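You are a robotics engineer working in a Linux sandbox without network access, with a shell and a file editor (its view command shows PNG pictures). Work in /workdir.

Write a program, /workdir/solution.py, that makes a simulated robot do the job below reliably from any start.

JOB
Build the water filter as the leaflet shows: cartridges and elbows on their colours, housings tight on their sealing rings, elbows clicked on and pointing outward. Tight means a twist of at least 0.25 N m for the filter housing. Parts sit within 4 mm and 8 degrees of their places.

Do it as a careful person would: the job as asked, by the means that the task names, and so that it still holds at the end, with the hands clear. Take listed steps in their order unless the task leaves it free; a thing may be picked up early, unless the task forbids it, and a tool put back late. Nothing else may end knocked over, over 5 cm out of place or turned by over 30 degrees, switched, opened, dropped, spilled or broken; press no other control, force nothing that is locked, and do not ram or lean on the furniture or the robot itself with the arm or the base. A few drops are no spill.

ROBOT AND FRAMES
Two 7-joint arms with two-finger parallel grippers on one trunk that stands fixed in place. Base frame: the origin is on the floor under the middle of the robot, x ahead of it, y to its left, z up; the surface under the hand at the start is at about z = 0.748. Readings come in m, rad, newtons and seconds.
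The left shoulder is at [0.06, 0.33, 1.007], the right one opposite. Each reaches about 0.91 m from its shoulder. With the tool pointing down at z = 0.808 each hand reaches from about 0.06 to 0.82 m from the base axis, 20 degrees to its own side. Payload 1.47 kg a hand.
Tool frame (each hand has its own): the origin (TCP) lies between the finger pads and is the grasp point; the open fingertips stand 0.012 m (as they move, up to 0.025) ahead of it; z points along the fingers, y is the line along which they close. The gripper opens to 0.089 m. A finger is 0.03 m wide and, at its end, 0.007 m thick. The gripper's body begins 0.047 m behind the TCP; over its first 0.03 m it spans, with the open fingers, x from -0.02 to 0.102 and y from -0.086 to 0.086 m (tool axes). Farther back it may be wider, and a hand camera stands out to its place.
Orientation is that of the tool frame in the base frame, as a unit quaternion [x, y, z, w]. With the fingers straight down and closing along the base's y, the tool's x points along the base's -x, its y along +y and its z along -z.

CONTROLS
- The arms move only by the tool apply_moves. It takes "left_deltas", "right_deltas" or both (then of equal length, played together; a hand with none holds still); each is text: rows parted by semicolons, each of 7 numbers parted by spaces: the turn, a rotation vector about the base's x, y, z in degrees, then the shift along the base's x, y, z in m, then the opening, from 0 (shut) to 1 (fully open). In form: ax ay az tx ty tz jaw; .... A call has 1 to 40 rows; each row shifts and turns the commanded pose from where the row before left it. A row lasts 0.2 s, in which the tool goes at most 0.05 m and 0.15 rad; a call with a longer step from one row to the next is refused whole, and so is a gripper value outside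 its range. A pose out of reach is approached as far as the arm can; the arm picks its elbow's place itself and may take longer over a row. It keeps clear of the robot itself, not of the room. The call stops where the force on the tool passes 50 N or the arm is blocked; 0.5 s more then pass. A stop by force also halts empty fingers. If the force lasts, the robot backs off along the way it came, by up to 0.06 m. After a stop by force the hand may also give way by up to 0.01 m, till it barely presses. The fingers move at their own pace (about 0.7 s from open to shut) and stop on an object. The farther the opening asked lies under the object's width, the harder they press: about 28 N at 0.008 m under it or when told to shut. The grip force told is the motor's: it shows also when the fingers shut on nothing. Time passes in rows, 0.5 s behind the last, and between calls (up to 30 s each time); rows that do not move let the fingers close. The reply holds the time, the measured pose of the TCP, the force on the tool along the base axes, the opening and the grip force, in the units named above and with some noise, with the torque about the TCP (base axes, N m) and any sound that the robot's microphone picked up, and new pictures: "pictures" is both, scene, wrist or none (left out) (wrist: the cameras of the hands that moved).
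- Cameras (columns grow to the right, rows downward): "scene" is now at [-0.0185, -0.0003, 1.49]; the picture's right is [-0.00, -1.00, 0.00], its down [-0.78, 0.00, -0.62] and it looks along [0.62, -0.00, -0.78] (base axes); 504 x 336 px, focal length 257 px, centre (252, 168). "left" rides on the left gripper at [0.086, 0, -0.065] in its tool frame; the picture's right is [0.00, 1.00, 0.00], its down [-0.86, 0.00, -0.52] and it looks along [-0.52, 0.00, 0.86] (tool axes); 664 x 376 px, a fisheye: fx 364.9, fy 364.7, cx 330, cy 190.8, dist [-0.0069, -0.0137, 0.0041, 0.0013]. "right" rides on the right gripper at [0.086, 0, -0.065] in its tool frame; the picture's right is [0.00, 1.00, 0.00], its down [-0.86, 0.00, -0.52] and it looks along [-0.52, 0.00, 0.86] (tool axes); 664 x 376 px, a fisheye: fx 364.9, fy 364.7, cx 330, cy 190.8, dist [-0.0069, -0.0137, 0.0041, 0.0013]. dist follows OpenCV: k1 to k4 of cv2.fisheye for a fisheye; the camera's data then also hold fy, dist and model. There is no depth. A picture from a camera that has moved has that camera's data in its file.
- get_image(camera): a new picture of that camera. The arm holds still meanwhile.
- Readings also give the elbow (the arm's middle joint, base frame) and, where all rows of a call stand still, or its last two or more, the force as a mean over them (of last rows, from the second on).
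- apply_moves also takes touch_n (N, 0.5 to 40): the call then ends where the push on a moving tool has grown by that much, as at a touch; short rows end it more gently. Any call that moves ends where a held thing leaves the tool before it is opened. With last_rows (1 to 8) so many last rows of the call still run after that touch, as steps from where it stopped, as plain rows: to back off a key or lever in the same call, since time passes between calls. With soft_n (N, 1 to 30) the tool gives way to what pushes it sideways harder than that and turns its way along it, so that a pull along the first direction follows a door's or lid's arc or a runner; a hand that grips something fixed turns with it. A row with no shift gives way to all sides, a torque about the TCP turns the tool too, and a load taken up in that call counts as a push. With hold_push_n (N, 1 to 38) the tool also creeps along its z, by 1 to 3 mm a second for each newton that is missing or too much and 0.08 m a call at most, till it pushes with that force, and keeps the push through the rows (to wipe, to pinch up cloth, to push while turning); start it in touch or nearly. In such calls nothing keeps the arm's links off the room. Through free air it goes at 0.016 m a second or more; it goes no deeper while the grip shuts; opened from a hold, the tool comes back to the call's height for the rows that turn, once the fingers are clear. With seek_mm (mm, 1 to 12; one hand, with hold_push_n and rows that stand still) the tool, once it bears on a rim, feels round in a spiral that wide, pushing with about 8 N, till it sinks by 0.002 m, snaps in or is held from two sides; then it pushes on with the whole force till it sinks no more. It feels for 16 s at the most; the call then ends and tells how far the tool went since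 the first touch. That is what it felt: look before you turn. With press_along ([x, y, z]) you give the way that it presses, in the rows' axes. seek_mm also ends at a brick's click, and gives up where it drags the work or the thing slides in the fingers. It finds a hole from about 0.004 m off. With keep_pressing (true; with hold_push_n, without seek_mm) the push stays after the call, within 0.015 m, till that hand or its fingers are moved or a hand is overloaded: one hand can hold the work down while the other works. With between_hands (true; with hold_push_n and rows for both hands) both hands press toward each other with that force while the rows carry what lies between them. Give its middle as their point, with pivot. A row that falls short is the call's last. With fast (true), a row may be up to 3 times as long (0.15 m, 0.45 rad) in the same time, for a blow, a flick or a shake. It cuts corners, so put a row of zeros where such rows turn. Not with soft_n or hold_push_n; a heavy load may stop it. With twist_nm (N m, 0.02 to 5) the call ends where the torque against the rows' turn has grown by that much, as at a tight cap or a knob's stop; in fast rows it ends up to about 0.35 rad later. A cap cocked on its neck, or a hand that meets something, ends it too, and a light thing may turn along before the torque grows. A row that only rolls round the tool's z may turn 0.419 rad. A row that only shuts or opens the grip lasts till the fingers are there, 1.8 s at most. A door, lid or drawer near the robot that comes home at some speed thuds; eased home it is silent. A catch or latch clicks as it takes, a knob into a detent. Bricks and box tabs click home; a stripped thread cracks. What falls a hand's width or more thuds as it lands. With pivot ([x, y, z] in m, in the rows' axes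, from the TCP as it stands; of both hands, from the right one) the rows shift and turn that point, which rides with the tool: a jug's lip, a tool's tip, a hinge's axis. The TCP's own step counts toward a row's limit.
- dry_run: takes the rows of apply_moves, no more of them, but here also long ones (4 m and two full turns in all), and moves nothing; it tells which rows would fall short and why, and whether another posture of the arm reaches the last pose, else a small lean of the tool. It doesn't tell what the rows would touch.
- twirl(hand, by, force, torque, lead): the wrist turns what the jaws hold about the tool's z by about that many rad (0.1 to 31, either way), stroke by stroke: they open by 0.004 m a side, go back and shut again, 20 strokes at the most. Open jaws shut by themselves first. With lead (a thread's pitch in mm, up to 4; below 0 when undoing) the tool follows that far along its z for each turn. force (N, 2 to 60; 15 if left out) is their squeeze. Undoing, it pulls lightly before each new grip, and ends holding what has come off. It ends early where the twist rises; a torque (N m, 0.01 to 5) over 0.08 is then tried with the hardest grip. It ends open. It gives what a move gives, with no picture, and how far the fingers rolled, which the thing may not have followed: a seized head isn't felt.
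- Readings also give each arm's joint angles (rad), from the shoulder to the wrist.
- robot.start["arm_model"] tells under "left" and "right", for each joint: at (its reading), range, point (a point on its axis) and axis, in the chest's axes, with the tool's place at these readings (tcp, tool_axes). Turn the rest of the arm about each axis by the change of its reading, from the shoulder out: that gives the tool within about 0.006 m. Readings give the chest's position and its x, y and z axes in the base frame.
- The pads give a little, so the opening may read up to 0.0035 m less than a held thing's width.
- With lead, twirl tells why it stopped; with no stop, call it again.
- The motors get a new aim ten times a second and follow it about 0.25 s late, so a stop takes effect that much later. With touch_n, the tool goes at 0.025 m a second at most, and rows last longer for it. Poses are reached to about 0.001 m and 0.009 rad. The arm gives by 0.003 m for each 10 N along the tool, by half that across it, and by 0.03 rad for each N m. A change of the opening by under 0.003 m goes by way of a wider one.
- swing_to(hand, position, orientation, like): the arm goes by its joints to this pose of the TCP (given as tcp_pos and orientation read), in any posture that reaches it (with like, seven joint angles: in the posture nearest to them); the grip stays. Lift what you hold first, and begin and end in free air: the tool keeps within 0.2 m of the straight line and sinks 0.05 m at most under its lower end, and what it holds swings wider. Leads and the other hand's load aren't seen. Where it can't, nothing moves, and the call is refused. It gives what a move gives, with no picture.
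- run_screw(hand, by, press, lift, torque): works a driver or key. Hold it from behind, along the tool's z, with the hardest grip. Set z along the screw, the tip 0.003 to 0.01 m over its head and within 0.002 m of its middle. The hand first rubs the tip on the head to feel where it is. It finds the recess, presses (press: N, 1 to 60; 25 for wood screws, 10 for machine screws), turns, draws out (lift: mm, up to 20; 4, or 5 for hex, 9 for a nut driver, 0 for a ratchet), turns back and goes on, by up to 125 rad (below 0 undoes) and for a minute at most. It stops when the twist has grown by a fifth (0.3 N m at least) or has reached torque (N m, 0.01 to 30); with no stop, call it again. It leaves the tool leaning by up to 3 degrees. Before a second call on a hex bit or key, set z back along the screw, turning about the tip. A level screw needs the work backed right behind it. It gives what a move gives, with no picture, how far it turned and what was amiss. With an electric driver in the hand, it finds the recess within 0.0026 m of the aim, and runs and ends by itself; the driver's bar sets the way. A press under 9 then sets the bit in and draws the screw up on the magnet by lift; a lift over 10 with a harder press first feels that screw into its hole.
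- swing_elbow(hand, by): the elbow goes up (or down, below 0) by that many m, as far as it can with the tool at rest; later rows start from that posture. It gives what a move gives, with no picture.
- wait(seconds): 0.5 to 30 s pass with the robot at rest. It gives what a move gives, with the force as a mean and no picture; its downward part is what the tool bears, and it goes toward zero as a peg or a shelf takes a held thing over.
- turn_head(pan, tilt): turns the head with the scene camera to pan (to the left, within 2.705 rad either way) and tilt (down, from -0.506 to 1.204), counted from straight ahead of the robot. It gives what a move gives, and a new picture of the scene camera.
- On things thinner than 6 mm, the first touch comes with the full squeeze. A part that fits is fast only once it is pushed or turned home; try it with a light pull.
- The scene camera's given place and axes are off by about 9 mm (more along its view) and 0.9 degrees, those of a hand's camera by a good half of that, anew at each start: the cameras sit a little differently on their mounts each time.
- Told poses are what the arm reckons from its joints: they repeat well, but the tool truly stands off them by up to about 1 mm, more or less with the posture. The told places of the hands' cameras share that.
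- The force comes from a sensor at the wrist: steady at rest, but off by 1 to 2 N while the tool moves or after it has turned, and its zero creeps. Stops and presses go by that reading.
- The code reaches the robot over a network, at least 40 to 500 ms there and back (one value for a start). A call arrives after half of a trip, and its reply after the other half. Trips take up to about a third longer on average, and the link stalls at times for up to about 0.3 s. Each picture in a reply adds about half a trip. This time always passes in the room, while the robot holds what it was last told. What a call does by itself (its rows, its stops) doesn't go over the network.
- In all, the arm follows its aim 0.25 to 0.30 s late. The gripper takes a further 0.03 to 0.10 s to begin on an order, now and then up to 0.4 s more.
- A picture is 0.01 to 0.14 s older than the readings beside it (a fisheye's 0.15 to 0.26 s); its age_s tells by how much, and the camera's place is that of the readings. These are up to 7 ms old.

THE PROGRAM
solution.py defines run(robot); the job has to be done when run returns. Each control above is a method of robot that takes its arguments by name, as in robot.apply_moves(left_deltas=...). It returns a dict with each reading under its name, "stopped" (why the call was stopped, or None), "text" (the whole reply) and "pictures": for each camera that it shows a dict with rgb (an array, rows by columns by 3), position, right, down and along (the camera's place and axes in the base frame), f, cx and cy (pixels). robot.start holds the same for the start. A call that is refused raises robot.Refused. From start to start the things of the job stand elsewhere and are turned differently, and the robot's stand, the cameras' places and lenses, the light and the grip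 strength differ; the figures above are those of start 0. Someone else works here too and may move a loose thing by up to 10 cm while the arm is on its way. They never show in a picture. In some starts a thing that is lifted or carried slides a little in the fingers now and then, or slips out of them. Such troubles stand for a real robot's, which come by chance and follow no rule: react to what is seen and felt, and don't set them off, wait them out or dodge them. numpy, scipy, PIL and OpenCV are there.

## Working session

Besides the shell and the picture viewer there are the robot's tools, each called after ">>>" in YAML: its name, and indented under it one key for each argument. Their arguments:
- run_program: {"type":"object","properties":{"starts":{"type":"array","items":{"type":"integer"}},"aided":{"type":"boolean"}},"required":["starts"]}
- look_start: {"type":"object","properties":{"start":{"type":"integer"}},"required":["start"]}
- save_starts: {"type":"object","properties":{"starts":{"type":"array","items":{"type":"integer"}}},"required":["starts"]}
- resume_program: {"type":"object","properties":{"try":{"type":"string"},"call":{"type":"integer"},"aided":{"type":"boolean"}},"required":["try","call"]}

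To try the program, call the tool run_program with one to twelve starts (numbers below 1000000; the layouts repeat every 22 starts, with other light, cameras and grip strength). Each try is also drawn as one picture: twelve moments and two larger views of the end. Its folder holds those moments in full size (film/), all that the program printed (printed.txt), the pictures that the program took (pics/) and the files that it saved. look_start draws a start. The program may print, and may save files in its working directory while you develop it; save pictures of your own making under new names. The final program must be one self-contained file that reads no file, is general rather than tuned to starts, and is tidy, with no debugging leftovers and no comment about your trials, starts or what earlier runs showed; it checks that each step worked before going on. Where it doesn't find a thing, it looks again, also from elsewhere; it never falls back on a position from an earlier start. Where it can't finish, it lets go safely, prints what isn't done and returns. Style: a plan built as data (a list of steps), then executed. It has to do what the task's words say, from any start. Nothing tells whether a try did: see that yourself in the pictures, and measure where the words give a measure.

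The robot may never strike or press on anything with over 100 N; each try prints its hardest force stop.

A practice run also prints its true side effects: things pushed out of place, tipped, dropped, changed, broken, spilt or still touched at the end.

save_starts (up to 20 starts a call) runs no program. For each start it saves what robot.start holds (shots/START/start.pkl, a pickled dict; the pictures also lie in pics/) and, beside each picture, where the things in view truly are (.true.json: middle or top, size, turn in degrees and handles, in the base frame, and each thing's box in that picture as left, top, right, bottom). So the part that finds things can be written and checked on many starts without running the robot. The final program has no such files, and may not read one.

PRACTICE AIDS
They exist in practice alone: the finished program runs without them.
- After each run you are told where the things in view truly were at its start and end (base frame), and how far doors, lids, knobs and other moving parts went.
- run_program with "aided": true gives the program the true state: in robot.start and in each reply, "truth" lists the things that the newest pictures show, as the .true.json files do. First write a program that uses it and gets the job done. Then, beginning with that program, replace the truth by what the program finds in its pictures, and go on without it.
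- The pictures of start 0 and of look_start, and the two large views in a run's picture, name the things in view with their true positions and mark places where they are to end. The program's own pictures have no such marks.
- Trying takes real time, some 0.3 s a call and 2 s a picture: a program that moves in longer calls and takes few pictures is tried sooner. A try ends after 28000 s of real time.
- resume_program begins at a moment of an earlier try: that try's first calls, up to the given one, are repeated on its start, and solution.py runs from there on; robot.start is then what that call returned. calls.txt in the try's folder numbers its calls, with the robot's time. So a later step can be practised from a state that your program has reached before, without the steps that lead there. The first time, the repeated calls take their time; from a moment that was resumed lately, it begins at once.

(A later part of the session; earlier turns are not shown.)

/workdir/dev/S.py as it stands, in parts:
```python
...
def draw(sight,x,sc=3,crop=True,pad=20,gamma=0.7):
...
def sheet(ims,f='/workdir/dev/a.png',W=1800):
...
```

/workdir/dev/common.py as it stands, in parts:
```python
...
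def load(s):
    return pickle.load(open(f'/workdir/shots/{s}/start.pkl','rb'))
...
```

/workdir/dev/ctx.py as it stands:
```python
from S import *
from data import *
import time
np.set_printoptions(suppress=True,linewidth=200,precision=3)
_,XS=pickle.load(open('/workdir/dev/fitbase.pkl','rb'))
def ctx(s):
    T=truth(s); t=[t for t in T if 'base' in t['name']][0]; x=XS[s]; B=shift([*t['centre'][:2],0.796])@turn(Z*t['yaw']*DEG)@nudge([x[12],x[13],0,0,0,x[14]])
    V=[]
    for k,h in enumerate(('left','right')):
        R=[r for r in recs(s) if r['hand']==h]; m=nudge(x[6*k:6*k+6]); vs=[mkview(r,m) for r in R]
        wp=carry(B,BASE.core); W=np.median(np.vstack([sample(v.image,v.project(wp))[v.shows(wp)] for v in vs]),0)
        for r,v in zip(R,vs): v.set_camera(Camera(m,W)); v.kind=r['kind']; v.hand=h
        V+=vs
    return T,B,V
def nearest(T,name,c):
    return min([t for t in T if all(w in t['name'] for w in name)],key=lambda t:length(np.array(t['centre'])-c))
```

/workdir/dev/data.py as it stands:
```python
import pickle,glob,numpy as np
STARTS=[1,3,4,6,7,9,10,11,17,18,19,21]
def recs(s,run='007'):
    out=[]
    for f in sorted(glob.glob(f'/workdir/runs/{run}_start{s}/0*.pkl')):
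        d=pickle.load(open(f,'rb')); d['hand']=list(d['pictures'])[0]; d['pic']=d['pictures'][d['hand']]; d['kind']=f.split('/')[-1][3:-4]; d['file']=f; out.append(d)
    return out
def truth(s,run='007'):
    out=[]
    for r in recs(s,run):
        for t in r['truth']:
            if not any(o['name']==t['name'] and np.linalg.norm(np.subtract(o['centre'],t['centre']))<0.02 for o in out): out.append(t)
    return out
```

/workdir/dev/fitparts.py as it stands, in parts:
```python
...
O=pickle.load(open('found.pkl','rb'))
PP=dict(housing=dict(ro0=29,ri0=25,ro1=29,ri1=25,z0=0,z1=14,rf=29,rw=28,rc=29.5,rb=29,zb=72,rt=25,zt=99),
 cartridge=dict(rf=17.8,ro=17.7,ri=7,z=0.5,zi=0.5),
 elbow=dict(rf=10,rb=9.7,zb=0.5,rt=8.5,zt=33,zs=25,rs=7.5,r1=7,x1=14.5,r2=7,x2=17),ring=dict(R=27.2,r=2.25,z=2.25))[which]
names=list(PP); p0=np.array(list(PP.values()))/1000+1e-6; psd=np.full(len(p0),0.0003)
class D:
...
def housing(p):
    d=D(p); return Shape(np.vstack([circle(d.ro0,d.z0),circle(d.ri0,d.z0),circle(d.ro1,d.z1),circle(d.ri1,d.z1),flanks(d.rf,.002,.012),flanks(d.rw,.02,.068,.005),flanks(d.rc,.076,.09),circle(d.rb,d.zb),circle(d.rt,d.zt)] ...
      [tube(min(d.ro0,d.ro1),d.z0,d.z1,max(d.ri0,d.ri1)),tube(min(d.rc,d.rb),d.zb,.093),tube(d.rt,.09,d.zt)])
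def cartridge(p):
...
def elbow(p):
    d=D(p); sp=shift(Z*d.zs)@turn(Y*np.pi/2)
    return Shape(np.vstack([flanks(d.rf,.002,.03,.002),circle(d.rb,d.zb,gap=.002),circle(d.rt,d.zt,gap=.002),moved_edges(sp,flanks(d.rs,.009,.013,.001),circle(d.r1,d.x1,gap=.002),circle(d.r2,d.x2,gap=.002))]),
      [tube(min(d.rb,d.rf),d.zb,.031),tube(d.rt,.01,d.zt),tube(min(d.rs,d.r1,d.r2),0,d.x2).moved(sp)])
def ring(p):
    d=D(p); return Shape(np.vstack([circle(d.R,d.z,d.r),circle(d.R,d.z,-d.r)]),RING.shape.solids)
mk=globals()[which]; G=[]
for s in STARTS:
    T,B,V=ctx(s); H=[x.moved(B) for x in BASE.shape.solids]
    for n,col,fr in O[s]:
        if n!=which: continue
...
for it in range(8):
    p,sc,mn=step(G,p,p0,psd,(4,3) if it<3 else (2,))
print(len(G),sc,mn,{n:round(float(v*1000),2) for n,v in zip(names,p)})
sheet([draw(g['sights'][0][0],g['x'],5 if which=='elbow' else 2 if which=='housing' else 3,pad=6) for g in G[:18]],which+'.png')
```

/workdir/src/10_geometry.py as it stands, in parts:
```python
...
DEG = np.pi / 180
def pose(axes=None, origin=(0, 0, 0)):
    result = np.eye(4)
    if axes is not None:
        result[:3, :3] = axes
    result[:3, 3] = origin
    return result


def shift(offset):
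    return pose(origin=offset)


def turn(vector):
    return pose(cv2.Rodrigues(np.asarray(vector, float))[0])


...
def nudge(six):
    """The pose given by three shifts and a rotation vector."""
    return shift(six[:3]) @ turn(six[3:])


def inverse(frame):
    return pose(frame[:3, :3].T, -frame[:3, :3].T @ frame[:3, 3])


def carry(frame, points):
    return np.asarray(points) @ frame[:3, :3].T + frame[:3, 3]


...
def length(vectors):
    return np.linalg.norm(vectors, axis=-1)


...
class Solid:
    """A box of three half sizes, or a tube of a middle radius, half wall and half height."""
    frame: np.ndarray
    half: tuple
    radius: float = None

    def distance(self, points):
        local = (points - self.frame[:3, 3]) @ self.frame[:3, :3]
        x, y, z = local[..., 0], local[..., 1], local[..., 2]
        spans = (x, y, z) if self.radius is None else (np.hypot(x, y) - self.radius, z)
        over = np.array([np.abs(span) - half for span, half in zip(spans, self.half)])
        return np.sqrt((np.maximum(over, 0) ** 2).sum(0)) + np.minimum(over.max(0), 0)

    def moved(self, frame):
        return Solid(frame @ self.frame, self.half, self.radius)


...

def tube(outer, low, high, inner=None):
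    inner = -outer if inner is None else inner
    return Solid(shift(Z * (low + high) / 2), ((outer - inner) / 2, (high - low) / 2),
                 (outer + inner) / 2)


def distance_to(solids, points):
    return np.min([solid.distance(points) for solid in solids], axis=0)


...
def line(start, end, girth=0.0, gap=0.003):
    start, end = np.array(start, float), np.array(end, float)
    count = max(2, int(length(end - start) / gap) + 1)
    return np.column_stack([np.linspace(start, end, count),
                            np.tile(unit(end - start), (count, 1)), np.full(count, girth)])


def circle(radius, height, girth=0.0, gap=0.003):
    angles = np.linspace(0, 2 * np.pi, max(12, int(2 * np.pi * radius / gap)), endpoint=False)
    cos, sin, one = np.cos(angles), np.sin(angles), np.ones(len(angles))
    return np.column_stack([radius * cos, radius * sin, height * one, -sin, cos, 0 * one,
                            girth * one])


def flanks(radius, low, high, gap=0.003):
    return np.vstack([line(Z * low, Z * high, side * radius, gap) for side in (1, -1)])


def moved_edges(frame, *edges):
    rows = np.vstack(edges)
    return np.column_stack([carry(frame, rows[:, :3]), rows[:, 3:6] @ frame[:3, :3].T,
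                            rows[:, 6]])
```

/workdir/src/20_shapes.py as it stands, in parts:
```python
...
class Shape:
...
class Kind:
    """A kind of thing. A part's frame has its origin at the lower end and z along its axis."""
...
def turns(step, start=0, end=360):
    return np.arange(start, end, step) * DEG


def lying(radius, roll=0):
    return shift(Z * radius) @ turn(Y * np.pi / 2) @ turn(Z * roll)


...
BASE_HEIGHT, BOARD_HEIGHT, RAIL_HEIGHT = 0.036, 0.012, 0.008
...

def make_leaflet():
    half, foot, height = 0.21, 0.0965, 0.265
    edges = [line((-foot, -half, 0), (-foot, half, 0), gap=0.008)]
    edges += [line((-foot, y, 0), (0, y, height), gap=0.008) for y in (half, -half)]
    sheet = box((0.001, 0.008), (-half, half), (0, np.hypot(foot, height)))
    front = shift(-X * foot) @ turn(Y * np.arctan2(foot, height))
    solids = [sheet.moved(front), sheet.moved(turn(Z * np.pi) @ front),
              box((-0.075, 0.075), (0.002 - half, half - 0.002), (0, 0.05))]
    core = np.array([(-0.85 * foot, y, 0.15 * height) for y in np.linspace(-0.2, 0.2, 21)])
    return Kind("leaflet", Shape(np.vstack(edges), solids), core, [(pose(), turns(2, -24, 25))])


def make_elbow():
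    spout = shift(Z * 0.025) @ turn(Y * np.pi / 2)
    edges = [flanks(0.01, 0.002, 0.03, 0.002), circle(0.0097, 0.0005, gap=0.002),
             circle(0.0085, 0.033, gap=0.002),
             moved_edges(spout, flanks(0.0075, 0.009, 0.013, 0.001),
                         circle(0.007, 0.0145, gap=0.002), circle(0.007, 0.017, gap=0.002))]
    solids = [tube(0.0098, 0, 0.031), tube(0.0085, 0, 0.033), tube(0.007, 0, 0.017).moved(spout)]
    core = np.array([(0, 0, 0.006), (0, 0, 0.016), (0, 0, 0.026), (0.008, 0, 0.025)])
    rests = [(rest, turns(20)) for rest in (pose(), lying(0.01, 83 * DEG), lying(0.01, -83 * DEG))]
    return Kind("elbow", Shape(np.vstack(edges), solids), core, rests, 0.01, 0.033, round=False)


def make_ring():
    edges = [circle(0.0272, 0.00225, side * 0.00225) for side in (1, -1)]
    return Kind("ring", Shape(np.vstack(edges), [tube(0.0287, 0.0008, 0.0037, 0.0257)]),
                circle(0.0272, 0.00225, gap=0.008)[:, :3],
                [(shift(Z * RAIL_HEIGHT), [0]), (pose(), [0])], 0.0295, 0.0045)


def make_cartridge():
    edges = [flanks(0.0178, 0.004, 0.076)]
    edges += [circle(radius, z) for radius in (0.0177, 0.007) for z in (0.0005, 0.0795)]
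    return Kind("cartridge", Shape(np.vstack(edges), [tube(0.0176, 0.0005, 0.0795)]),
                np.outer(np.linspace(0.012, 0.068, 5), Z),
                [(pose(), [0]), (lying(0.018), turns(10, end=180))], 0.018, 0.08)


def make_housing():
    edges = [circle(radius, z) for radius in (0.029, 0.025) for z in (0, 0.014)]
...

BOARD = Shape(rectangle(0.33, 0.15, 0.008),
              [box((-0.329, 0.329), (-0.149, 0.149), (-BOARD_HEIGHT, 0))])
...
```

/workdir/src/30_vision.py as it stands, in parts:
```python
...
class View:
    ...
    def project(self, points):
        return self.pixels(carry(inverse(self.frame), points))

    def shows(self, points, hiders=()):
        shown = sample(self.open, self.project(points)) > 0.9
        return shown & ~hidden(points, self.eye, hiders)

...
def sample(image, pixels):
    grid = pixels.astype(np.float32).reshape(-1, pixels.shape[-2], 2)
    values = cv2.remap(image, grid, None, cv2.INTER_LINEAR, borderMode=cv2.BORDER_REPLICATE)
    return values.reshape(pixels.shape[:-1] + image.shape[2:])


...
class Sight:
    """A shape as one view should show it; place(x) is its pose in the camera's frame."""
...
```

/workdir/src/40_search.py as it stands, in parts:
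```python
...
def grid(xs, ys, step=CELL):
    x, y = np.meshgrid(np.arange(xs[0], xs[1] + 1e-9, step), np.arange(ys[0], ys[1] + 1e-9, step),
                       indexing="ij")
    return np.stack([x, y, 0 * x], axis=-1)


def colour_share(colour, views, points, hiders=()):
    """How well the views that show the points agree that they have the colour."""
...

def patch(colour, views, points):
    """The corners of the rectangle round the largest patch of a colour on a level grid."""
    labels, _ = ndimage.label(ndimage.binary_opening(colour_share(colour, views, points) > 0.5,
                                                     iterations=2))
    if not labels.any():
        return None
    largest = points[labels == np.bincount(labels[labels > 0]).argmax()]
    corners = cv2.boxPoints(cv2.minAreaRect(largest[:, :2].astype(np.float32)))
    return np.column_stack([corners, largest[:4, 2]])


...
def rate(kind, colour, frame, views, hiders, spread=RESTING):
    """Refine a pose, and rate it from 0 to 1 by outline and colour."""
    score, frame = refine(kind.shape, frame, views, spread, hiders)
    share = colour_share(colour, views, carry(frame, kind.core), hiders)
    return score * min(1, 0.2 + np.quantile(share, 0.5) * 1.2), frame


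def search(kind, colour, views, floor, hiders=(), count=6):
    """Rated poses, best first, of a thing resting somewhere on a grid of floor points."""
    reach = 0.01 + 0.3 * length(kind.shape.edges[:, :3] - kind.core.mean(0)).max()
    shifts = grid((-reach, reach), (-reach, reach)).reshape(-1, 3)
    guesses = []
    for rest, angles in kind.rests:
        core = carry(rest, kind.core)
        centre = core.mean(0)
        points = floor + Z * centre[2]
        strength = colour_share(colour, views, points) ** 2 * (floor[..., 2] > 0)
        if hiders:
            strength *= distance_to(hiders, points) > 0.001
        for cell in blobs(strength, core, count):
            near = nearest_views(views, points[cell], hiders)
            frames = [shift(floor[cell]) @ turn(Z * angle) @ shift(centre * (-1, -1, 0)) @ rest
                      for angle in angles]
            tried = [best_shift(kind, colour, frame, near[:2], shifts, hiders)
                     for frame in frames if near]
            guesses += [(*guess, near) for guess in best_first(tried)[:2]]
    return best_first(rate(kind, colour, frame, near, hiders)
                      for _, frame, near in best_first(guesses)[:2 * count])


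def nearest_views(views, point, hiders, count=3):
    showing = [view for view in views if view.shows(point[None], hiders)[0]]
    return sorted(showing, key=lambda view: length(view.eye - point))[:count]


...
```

View /workdir/dev/housing.png

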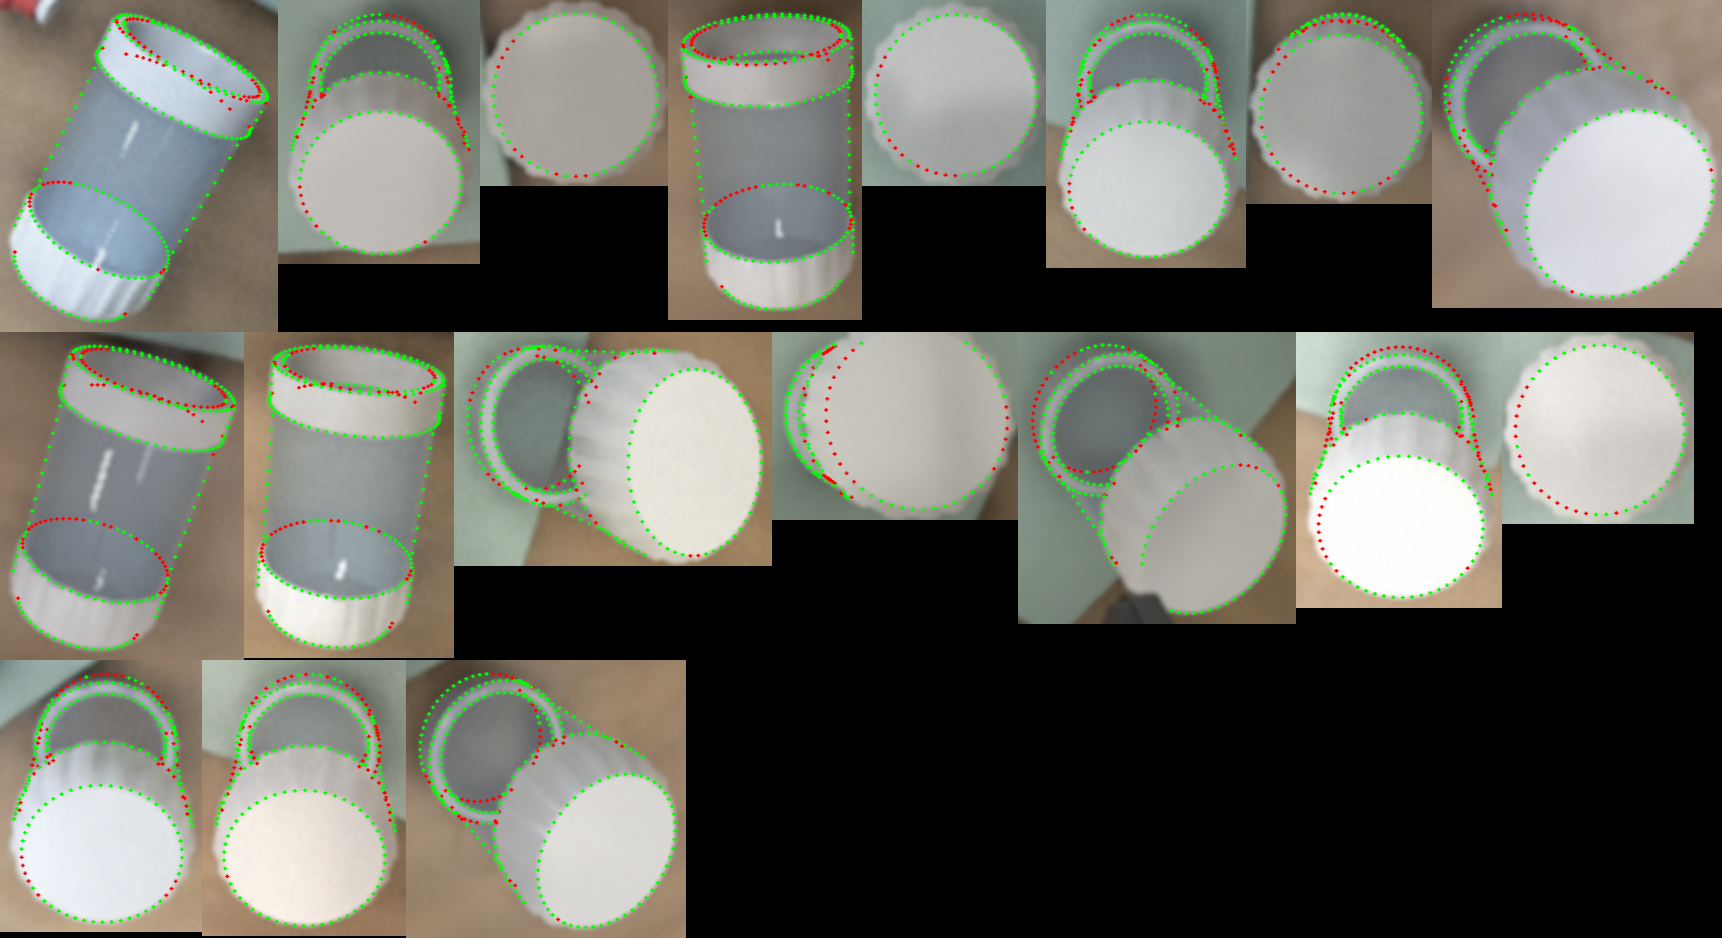

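View /workdir/dev/elbow.png

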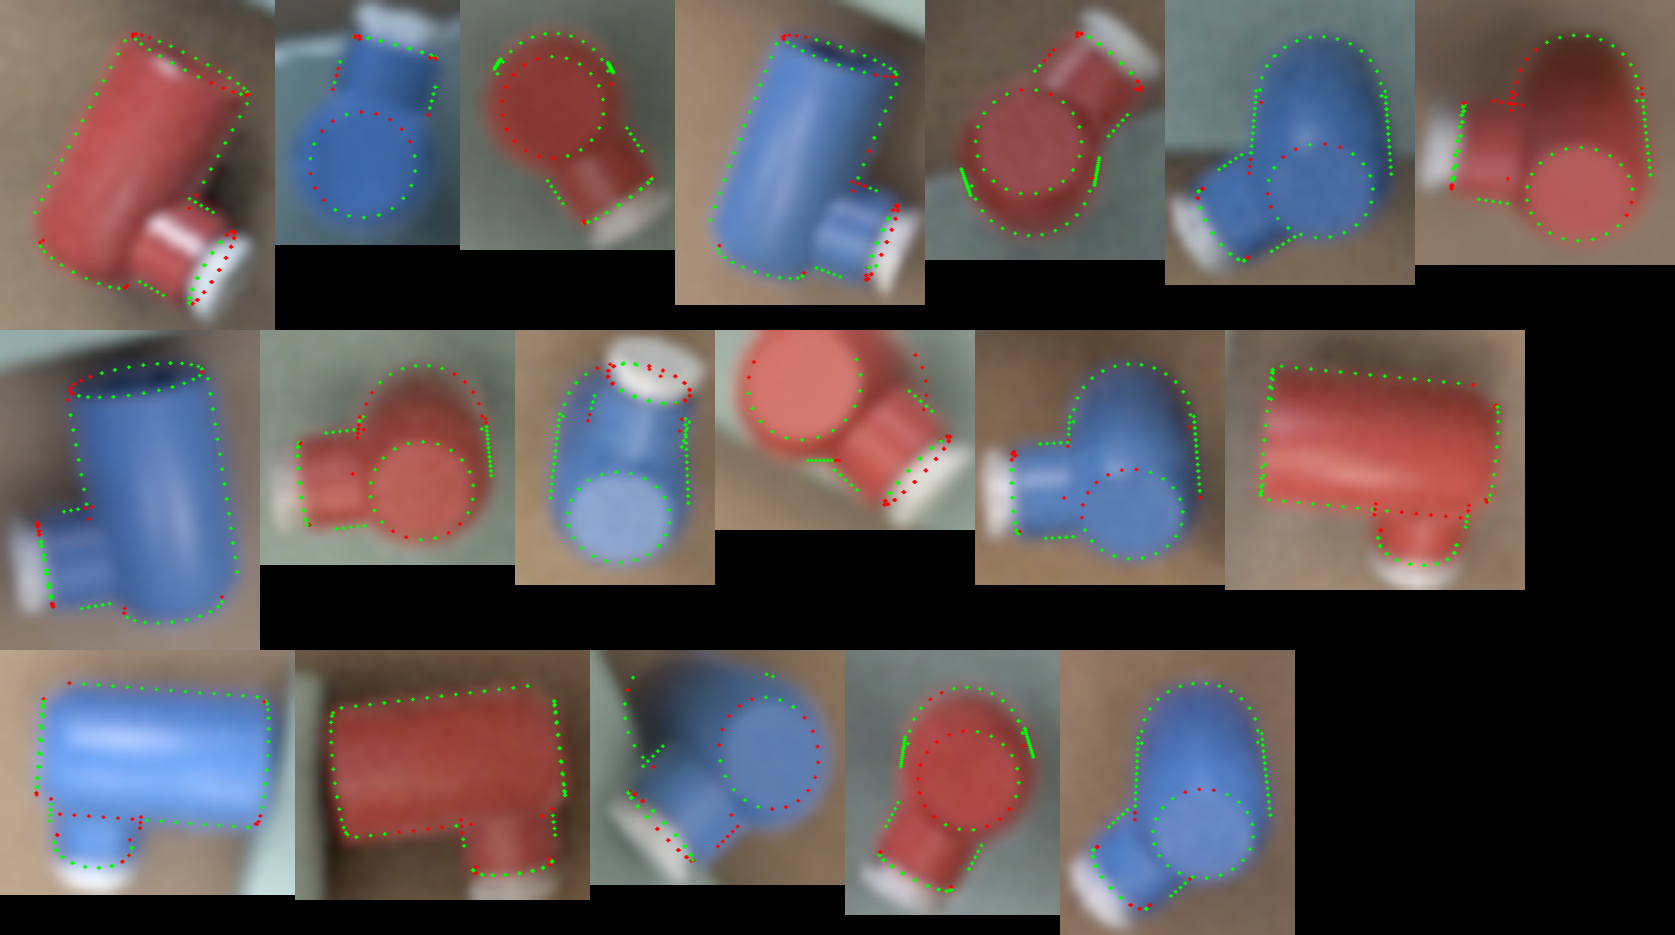

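```bash
cd /workdir && python - <<'EOF'
s=open('/workdir/src/10_geometry.py').read()
s=s.replace('''    radius: float = None

''','''    radius: float = None
    rounding: float = 0.0

''')
s=s.replace('''        over = np.array([np.abs(span) - half for span, half in zip(spans, self.half)])
        return np.sqrt((np.maximum(over, 0) ** 2).sum(0)) + np.minimum(over.max(0), 0)
''','''        over = np.array([np.abs(span) - half + self.rounding
                         for span, half in zip(spans, self.half)])
        return (np.sqrt((np.maximum(over, 0) ** 2).sum(0)) + np.minimum(over.max(0), 0)
                - self.rounding)
''')
s=s.replace("self.half, self.radius)\n","self.half, self.radius, self.rounding)\n")
s=s.replace("def tube(outer, low, high, inner=None):","def tube(outer, low, high, inner=None, rounding=0.0):").replace("                 (outer + inner) / 2)","                 (outer + inner) / 2, rounding)")
open('/workdir/src/10_geometry.py','w').write(s)
s=open('/workdir/dev/fitparts.py').read()
s=s.replace("ro0=29,ri0=25,ro1=29,ri1=25,z0=0,z1=14,rf=29,rw=28,rc=29.5,rb=29,zb=72,rt=25,zt=99","ro0=29,ri0=25.5,ro1=29.5,ri1=25,z0=0.3,z1=14.2,rf=29.4,rw=28.2,rc=29.5,rb=29,zb=74.8,rt=25.1,zt=99.3,rs=21.5,zs=90")
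s=s.replace("circle(d.rt,d.zt)]),","circle(d.rt,d.zt),circle(d.rs,d.zs,.008),circle(d.rs,d.zs,-.008)]),").replace("d.zb,.093),tube(d.rt,.09,d.zt)])","d.zb,d.zs),tube(d.rs+.008,d.zb,d.zs+.008,rounding=.008),tube(d.rt,.09,d.zt)])")
s=s.replace("elbow=dict(rf=10,rb=9.7,zb=0.5,rt=8.5,zt=33,zs=25,rs=7.5,r1=7,x1=14.5,r2=7,x2=17)","elbow=dict(rf=9.8,rb=9.3,zb=0.5,rt=7.1,zt=33.3,zs=24.7,rs=6.9,r1=6.4,x1=17,r2=6.4,x2=20.2,R=6.8,zR=30)")
s=s.replace("circle(d.rt,d.zt,gap=.002),moved_edges(sp,flanks(d.rs,.009,.013,.001)","circle(d.rt,d.zt,gap=.002),circle(d.R,d.zR,.003,gap=.0015),circle(d.R,d.zR,-.003,gap=.0015),moved_edges(sp,flanks(d.rs,.0105,.0155,.001)")
s=s.replace("d.zb,.031),tube(d.rt,.01,d.zt),tube(min(d.rs,d.r1,d.r2),0,d.x2).moved(sp)","d.zb,d.zR),tube(d.R+.003,.01,d.zR+.003,rounding=.003),tube(d.rs,0,.016).moved(sp),tube(min(d.r1,d.r2),0,d.x2).moved(sp)")
s=s.replace(",ring=dict(",",leaflet=dict(a=210,f=96.5,z=0,xt=0),ring=dict(")
s=s.replace("mk=globals()","""def leaflet(p):
    d=D(p); return Shape(np.vstack([line((-d.f,-.2,d.z),(-d.f,.2,d.z),gap=.008)]+[line((-d.f,y,d.z),(d.xt,y,.265),gap=.008) for y in(d.a,-d.a)]),[])
mk=globals()""")
s=s.replace("    for n,col,fr in O[s]:","""    if which=='leaflet':
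        psd[:]=0.002
        t=nearest(T,['leaf'],Z); L=shift([*t['centre'][:2],.748])@turn(Z*(t['yaw']+90)*DEG)
        G.append(dict(sights=[(Sight(v,None,lambda x,v=v,L=L:inverse(v.frame)@L@nudge(x),H),mk) for v in V if v.shows(carry(L,LEAFLET.core)).mean()>.3],spread=[.001,.001,1e-5,1e-5,1e-5,.01],x=np.zeros(6)))
    for n,col,fr in O[s]:""").replace("(4,3) if it<3","((8,4) if which=='leaflet' else (3,)) if it<3").replace("2 if which=='housing' else 3","2 if which=='housing' else 1 if which=='leaflet' else 3")
open('/workdir/dev/fitparts.py','w').write(s)
EOF
cd dev; export OMP_NUM_THREADS=1 OPENBLAS_NUM_THREADS=1; (python fitparts.py housing) & (python fitparts.py elbow; python fitparts.py leaflet); wait
```

```text
24 0.6998352629609226 0.6183440570962082 {'rf': 9.71, 'rb': 8.96, 'zb': 0.4, 'rt': 7.02, 'zt': 33.59, 'zs': 24.76, 'rs': 6.79, 'r1': 5.65, 'x1': 17.13, 'r2': 6.26, 'x2': 21.18, 'R': 6.72, 'zR': 29.57}
29 0.7228738225300739 0.6712249248117041 {'ro0': 28.84, 'ri0': 26.06, 'ro1': 29.67, 'ri1': 24.86, 'z0': 0.57, 'z1': 14.36, 'rf': 29.43, 'rw': 28.12, 'rc': 29.43, 'rb': 28.6, 'zb': 74.85, 'rt': 25.14, 'zt': 99.66, 'rs': 21.42, 'zs': 90.9}
12 0.7004208595897947 0.6073156578548669 {'a': 208.94, 'f': 96.97, 'z': 5.17, 'xt': 16.83}
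```

View /workdir/dev/leaflet.png

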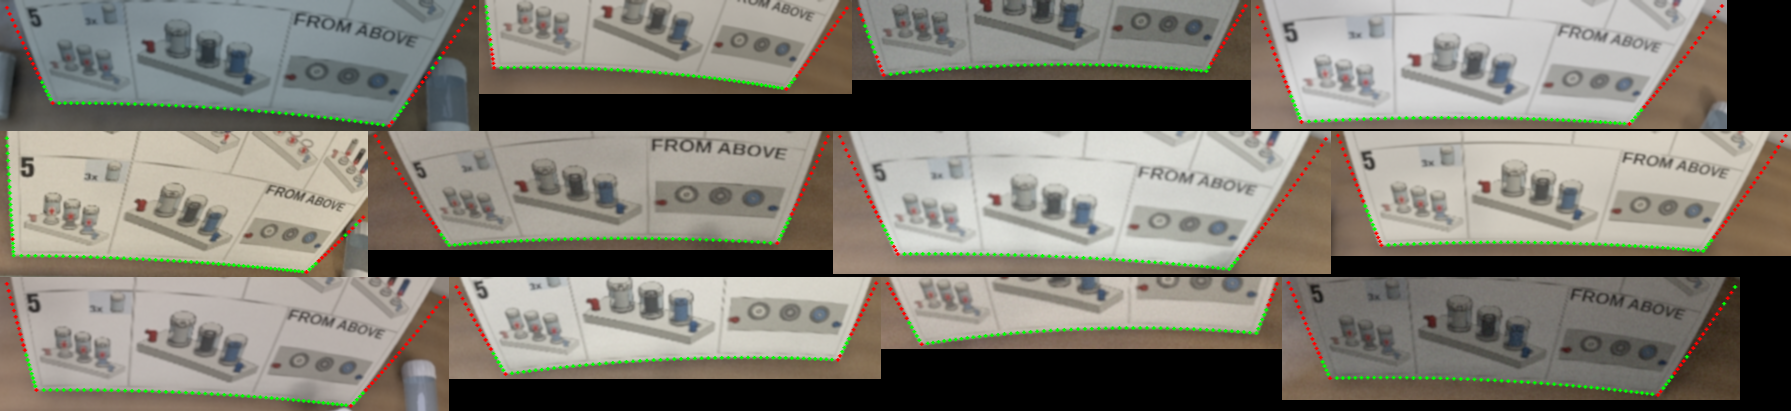

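```bash
cd /workdir/dev; export OMP_NUM_THREADS=1 OPENBLAS_NUM_THREADS=1; sed -i 's/z=0,xt=0/z=0,xt=40/' fitparts.py; python fitparts.py leaflet; cd ..; python - <<'EOF'
s=open('/workdir/src/20_shapes.py').read()
a=s.index('def make_leaflet'); b=s.index('BOARD = Shape')
s=s[:a]+'''def make_leaflet():
    half, foot, ridge = 0.21, 0.0965, np.array([0.042, 0, 0.265])
    edges = [line((-foot, -half, 0), (-foot, half, 0), gap=0.008)]
    edges += [line((-foot, y, 0), ridge + Y * y, gap=0.008) for y in (half, -half)]
    solids = [box((0.03 - foot, foot - 0.02), (0.002 - half, half - 0.002), (0, 0.05))]
    for side in (-1, 1):
        rise = ridge - X * side * foot
        solids.append(box((-side * 0.001, -side * 0.02), (-half, half), (0, length(rise)))
                      .moved(shift(X * side * foot) @ turn(Y * np.arctan2(rise[0], rise[2]))))
    core = 0.15 * ridge - 0.85 * foot * X + np.outer(np.linspace(-0.2, 0.2, 21), Y)
    return Kind("leaflet", Shape(np.vstack(edges), solids), core, [(pose(), turns(2, -24, 25))])


def torus(radius, height, girth, gap=0.003):
    return np.vstack([circle(radius, height, side * girth, gap) for side in (1, -1)])


def make_elbow():
    spout = shift(Z * 0.0247) @ turn(Y * np.pi / 2)
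    edges = [flanks(0.0098, 0.002, 0.029, 0.002), circle(0.0092, 0.0003, gap=0.002),
             circle(0.007, 0.0333, gap=0.002), torus(0.0068, 0.0296, 0.003, 0.0015),
             moved_edges(spout, flanks(0.0068, 0.0105, 0.0155, 0.001),
                         circle(0.0062, 0.0174, gap=0.002), circle(0.0062, 0.0208, gap=0.002))]
    solids = [tube(0.0097, 0, 0.031, rounding=0.001), tube(0.0098, 0.01, 0.0328, rounding=0.003),
              tube(0.0068, 0, 0.016).moved(spout), tube(0.0062, 0, 0.0208).moved(spout)]
    core = np.array([(0, 0, 0.006), (0, 0, 0.016), (0, 0, 0.026), (0.011, 0, 0.025)])
    rests = [(rest, turns(20)) for rest in (pose(), lying(0.01, 80 * DEG), lying(0.01, -80 * DEG))]
    return Kind("elbow", Shape(np.vstack(edges), solids), core, rests, 0.01, 0.033, round=False)


def make_ring():
    shape = Shape(torus(0.0272, 0.00225, 0.00225), [tube(0.0287, 0.0008, 0.0037, 0.0257)])
    return Kind("ring", shape, circle(0.0272, 0.00225, gap=0.008)[:, :3],
                [(shift(Z * RAIL_HEIGHT), [0]), (pose(), [0])], 0.0295, 0.0045)


def make_cartridge():
    edges = [flanks(0.0175, 0.004, 0.076)]
    edges += [circle(radius, z) for radius in (0.0178, 0.0065) for z in (0.0005, 0.0795)]
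    return Kind("cartridge", Shape(np.vstack(edges), [tube(0.0175, 0.0005, 0.0795)]),
                np.outer(np.linspace(0.012, 0.068, 5), Z),
                [(pose(), [0]), (lying(0.018), turns(10, end=180))], 0.018, 0.08)


def make_housing():
    edges = [circle(0.029, 0.0003), circle(0.0256, 0.0003, gap=0.005), circle(0.0296, 0.0142),
             circle(0.0249, 0.0142), flanks(0.0294, 0.002, 0.012), flanks(0.0281, 0.02, 0.07, 0.005),
             circle(0.0288, 0.0746), flanks(0.0294, 0.076, 0.09), torus(0.0214, 0.0906, 0.008),
             circle(0.0251, 0.0993)]
    solids = [tube(0.0292, 0.0003, 0.0142, 0.0253), tube(0.029, 0.0746, 0.091),
              tube(0.0294, 0.076, 0.0986, rounding=0.008), tube(0.025, 0.09, 0.0993)]
    core = np.vstack([circle(0.016, 0.087, gap=0.008)[::2, :3], Z * 0.087])
    return Kind("housing", Shape(np.vstack(edges), solids), core,
                [(pose(), [0]), (lying(0.0295), turns(10))], 0.0295, 0.099)


'''+s[b:]
open('/workdir/src/20_shapes.py','w').write(s)
EOF
cd dev; time python t_search.py > o.txt; grep -E "^[0-9]|BAD|leaf" o.txt
```

```text
12 0.8844516095726173 0.824361412306561 {'a': 210.26, 'f': 97.03, 'z': 5.62, 'xt': 51.72}
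1
leaf [0.89, 0.89, 0.25, 0.22, 0.03, 0.03] [   1.055    0.358 -130.841] 90.1 2.4
BAD white housing 0.52 [-0.3 12.   1.2] 91/90 
BAD white housing 0.45 [-10.7   2.    2.3] 91/90  next [0.34, 0.3] t 2.6
3
leaf [0.93, 0.93, 0.27, 0.25, 0.01, 0.01] [   1.258   -1.066 -131.063] 90.1 3.3
4
leaf [0.93, 0.93, 0.19, 0.13, 0.13, 0.13] [   1.057    2.07  -131.617] 89.8 2.2
BAD white cartridge 0.30 [ 533.4 -620.7  -21.9] 90/0  next [0.26, 0.22] t 0.8
6
leaf [0.92, 0.91, 0.35, 0.35, 0.07, 0.06] [   0.379   -0.82  -131.459] 89.9 2.0
BAD white housing 0.47 [574.5 736.9 -19.5] 90/0  next [0.45, 0.41] t 2.8
7
leaf [0.92, 0.92, 0.03, 0.03, 0.02, 0.02] [  -0.231   -0.798 -131.7  ] 89.5 3.3
BAD white housing 0.47 [-10.7   3.1   1. ] 90/90  next [0.25, 0.23] t 2.7
9
leaf [0.92, 0.92, 0.22, 0.2, 0.15, 0.14] [   1.278   -1.217 -131.265] 89.5 3.2
BAD white cartridge 0.59 [ 410.8 -600.6  -34.1] 90/0  next [0.42, 0.36] t 0.7
10
leaf [0.92, 0.92, 0.24, 0.22, 0.16, 0.15] [  -0.625    2.209 -131.644] 90.0 2.5
11
leaf [0.91, 0.9, 0.14, 0.13, 0.07, 0.07] [   1.231    1.018 -131.872] 90.0 3.4
BAD white cartridge 0.56 [-204.  -392.5  -33.4] 91/0  next [0.43, 0.43] t 1.5
17
leaf [0.95, 0.95, 0.05, 0.04, 0.02, 0.01] [  -1.908    0.597 -131.771] 89.7 2.6
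BAD white housing 0.48 [-3.1 11.6  1.5] 90/90  next [0.41, 0.27] t 7.7
BAD white cartridge 0.58 [-330.1   29.5  -34.3] 91/0  next [0.41, 0.31] t 2.6
18
leaf [0.91, 0.91, 0.21, 0.2, 0.16, 0.16] [  -0.155   -0.121 -130.959] 89.9 3.9
19
leaf [0.92, 0.92, 0.18, 0.14, 0.13, 0.11] [   0.404   -1.047 -130.606] 89.5 2.9
BAD white housing 0.40 [-0.4 11.8  0.2] 89/90  next [0.26, 0.24] t 3.1
21
leaf [0.89, 0.89, 0.23, 0.21, 0.16, 0.15] [  -2.043   -1.435 -132.377] 90.2 2.0
BAD white cartridge 0.41 [215.7  32.  -33.9] 90/0  next [0.3, 0.24] t 0.8
real	1m32.796s
user	2m51.996s
sys	0m1.676s
```

```bash
cd /workdir/dev; export OMP_NUM_THREADS=1 OPENBLAS_NUM_THREADS=1; cat > t2.py <<'EOF'
from ctx import *
ims=[]
for s,z in((1,.03),(6,.09),(4,.045),(9,.045),(17,.045),(21,.045)):
    T,B,V=ctx(s); sv=[v for v in V if v.kind=='s']; G=grid((.25,1.05),(-.65,.7))
    m=colour_share('white',sv,G+Z*(.748+z))**2
    im=cv2.cvtColor((m*255).astype(np.uint8),cv2.COLOR_GRAY2BGR)
    for t in T:
        if 'white' in t['name'] or 'housing' in t['name']: cv2.circle(im,(int((t['centre'][1]+.65)/CELL),int((t['centre'][0]-.25)/CELL)),1,(0,0,255),-1)
    ims.append(cv2.resize(im[::-1,::-1],None,fx=1.7,fy=1.7))
sheet(ims)
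EOF
python t2.py
```

```text
(no output)
```

View /workdir/dev/a.png

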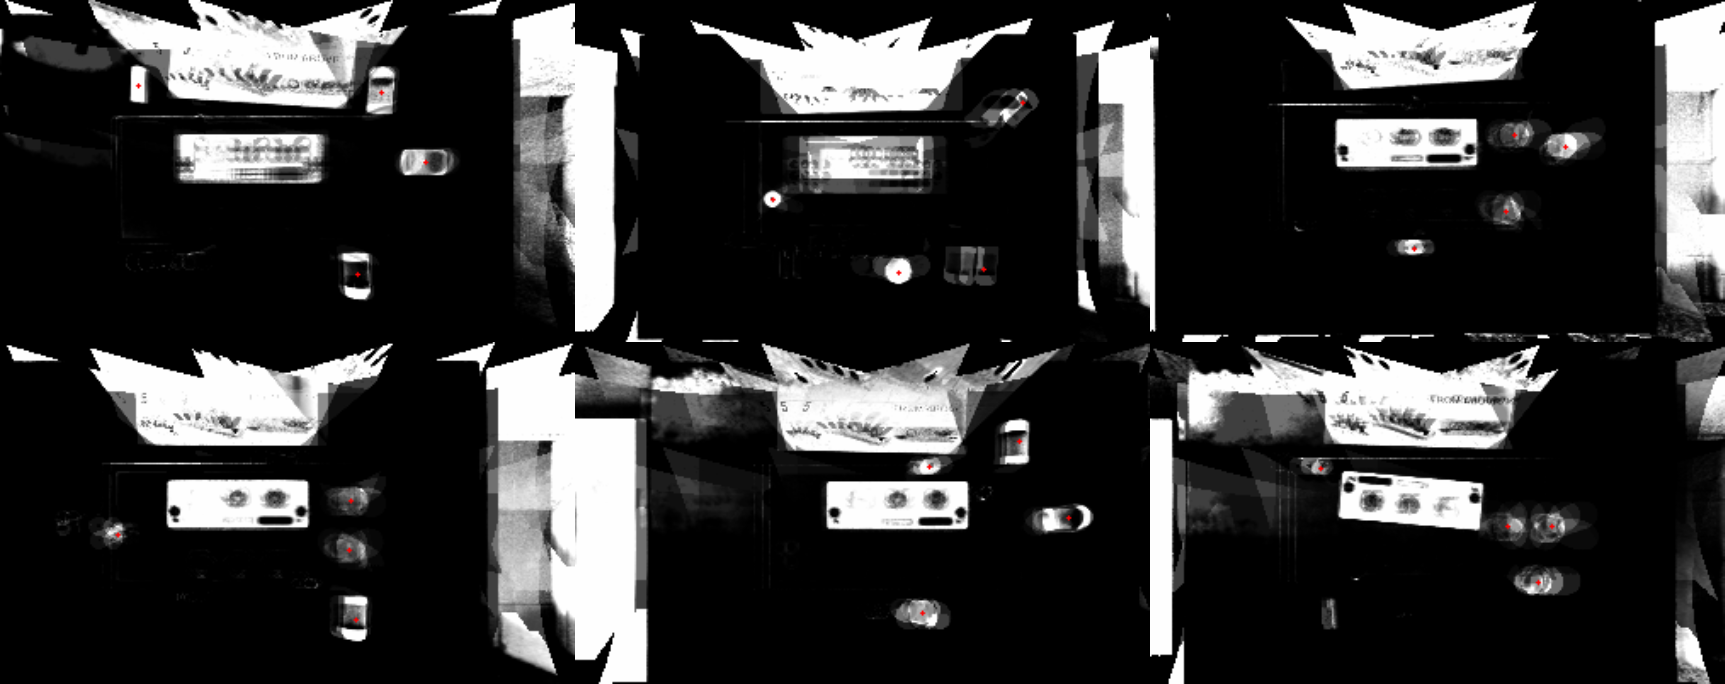

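```bash
cd /workdir; export OMP_NUM_THREADS=1 OPENBLAS_NUM_THREADS=1; python - <<'EOF'
s=open('/workdir/src/10_geometry.py').read()
s=s.replace('''    def moved(self, frame):
        return Solid(''','''    def in_line(self, eye, points):
        """Whether the rays from the eye through the points meet the box round this solid."""
        start = carry(inverse(self.frame), eye)
        rays = (points - eye) @ self.frame[:3, :3] + 1e-9
        half = self.half if self.radius is None else (*[self.radius + self.half[0]] * 2, self.half[1])
        middle, span = -start / rays, half / np.abs(rays)
        return np.maximum((middle - span).max(-1), 0) < (middle + span).min(-1)

    def moved(self, frame):
        return Solid(''')
open('/workdir/src/10_geometry.py','w').write(s)
s=open('/workdir/src/40_search.py').read()
s=s.replace('''def patch(''','''def unexplained(colour, views, points, known):
    """Like colour_share, but a view has no say where a known solid may give it that colour."""
    total, count = 0, 0.2
    for view in views:
        pixels = view.project(points)
        shown = sample(view.open, pixels) > 0.9
        likeness = shown * view.likeness(colour, pixels)
        for solid in known:
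            asked = shown & (likeness > 0.1)
            shown[asked] = ~solid.in_line(view.eye, points[asked])
        total, count = total + shown * likeness, count + shown
    return total / count


def patch(''')
s=s.replace('''        points = floor + Z * centre[2]
        strength = colour_share(colour, views, points) ** 2 * (floor[..., 2] > 0)
        if hiders:
            strength *= distance_to(hiders, points) > 0.001
''','''        points = floor + Z * core[:, 2].max()
        strength = unexplained(colour, views, points, hiders) ** 2 * (floor[..., 2] > 0)
''')
open('/workdir/src/40_search.py','w').write(s)
s=open('/workdir/src/20_shapes.py').read()
s=s.replace("0.21, 0.0965, np.array([0.042, 0, 0.265])","0.21, 0.099, np.array([0.049, 0, 0.265])")
open('/workdir/src/20_shapes.py','w').write(s)
EOF
cd dev; time python t_search.py > o.txt; grep -E "^[0-9]|BAD" o.txt; for k in "white housing" "white cart" "black cart" "blue cart" "red elbow" "blue elbow" "line ring"; do echo $k; grep "$k" o.txt | sed -E 's/.*(housing|cartridge|elbow|ring) ([0-9.]+) .*/\2/' | sort | tr '\n' ' '; echo; grep "$k" o.txt | grep -o 'next \[[0-9.]*' | cut -c7- | sort | tr '\n' ' '; echo; done
```

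```text
1
3
4
6
7
9
10
11
17
BAD white housing 0.48 [-3.1 11.6  1.5] 90/90  next [0.24, 0.12] t 4.2
18
19
21
white housing
0.48 0.56 0.62 0.64 0.65 0.68 0.68 0.69 0.69 0.70 0.70 0.70 0.71 0.71 0.71 0.71 0.73 0.73 0.73 0.74 0.74 0.75 0.75 0.75 0.75 0.76 0.76 0.76 0.76 0.76 0.77 0.77 0.77 0.78 0.78 0.79 
0.16 0.21 0.23 0.24 0.24 0.24 0.25 0.26 0.29 0.3 0.37 0.58 
white cart
0.66 0.72 0.73 0.75 0.75 0.76 0.76 0.79 0.81 0.83 0.86 0.88 
0.24 0.26 0.3 0.36 0.39 0.41 0.41 0.45 0.47 0.49 0.49 0.56 
black cart
0.38 0.73 0.73 0.77 0.85 0.88 0.89 0.89 0.89 0.89 0.90 0.92 
0.02 0.11 0.14 0.18 0.24 0.24 0.25 0.33 0.33 0.34 0.37 0.37 
blue cart
0.84 0.87 0.87 0.88 0.91 0.92 0.92 0.92 0.92 0.92 0.93 0.94 
0.07 0.1 0.13 0.18 0.19 0.21 0.24 0.28 0.31 0.35 0.4 0.42 
red elbow
0.60 0.63 0.66 0.67 0.67 0.68 0.68 0.69 0.70 0.72 0.73 0.76 
            
blue elbow
0.61 0.63 0.65 0.65 0.65 0.67 0.67 0.69 0.70 0.71 0.73 0.78 
            
line ring
0.87 0.89 0.89 0.89 0.89 0.90 0.90 0.90 0.91 0.91 0.91 0.91 0.91 0.91 0.91 0.91 0.91 0.92 0.92 0.92 0.93 0.93 0.93 0.93 0.93 0.93 0.94 0.94 0.94 0.94 0.94 0.94 0.94 0.94 0.95 0.95 
0.05 0.05 0.06 0.07 0.08 0.11 0.11 0.12 0.14 0.15 0.19 0.27 
real	1m19.811s
user	2m36.125s
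sys	0m1.252s
```

```bash
cd /workdir/dev; export OMP_NUM_THREADS=1 OPENBLAS_NUM_THREADS=1; grep -E "^[0-9]|BAD| 0\.[345]. \[|next \[0.5" o.txt | tr '\n' '|'; cat > t2.py <<'EOF'
from ctx import *
O=pickle.load(open('found.pkl','rb')); ims=[]
for s in STARTS:
    T,B,V=ctx(s); sv=[v for v in V if v.kind=='s']; H=[x.moved(B) for x in BASE.shape.solids]
    for n,col,fr in O[s]:
        K=globals()[n.upper()]; vs=nearest_views(sv,carry(fr,K.core.mean(0)),H)
        sc,_=rate(K,col,fr,vs,H)
        if sc<0.6:
            print(s,n,col,sc,colour_share(col,vs,carry(fr,K.core),H),len(vs))
            for v in vs: ims.append(draw(Sight(v,K.shape,lambda x:inverse(v.frame)@fr,H),None,3))
sheet(ims)
EOF
python t2.py
```

```text
1|3|4|6|7|9|    white housing 0.65 [ 1.1 -0.7  0. ] 90/90  next [0.58, 0.21] t 3.2|10|11|17|    white housing 0.56 [-2.2  0.6  1. ] 88/90 |BAD white housing 0.48 [-3.1 11.6  1.5] 90/90  next [0.24, 0.12] t 4.2|18|19|21|    white cartridge 0.75 [-2.2  0.5  0.2] 1/0  next [0.56, 0.42] t 1.0|    black cartridge 0.38 [-1.7 -4.3 -0.2] 90/90  next [0.34, 0.31] t 0.9|6 housing white 0.4636083494206021 [0.242 0.341 1.    1.    0.982 0.333 0.354] 3
17 housing white 0.4827664136694745 [1.    1.    1.    1.    0.998 1.    1.   ] 3
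```

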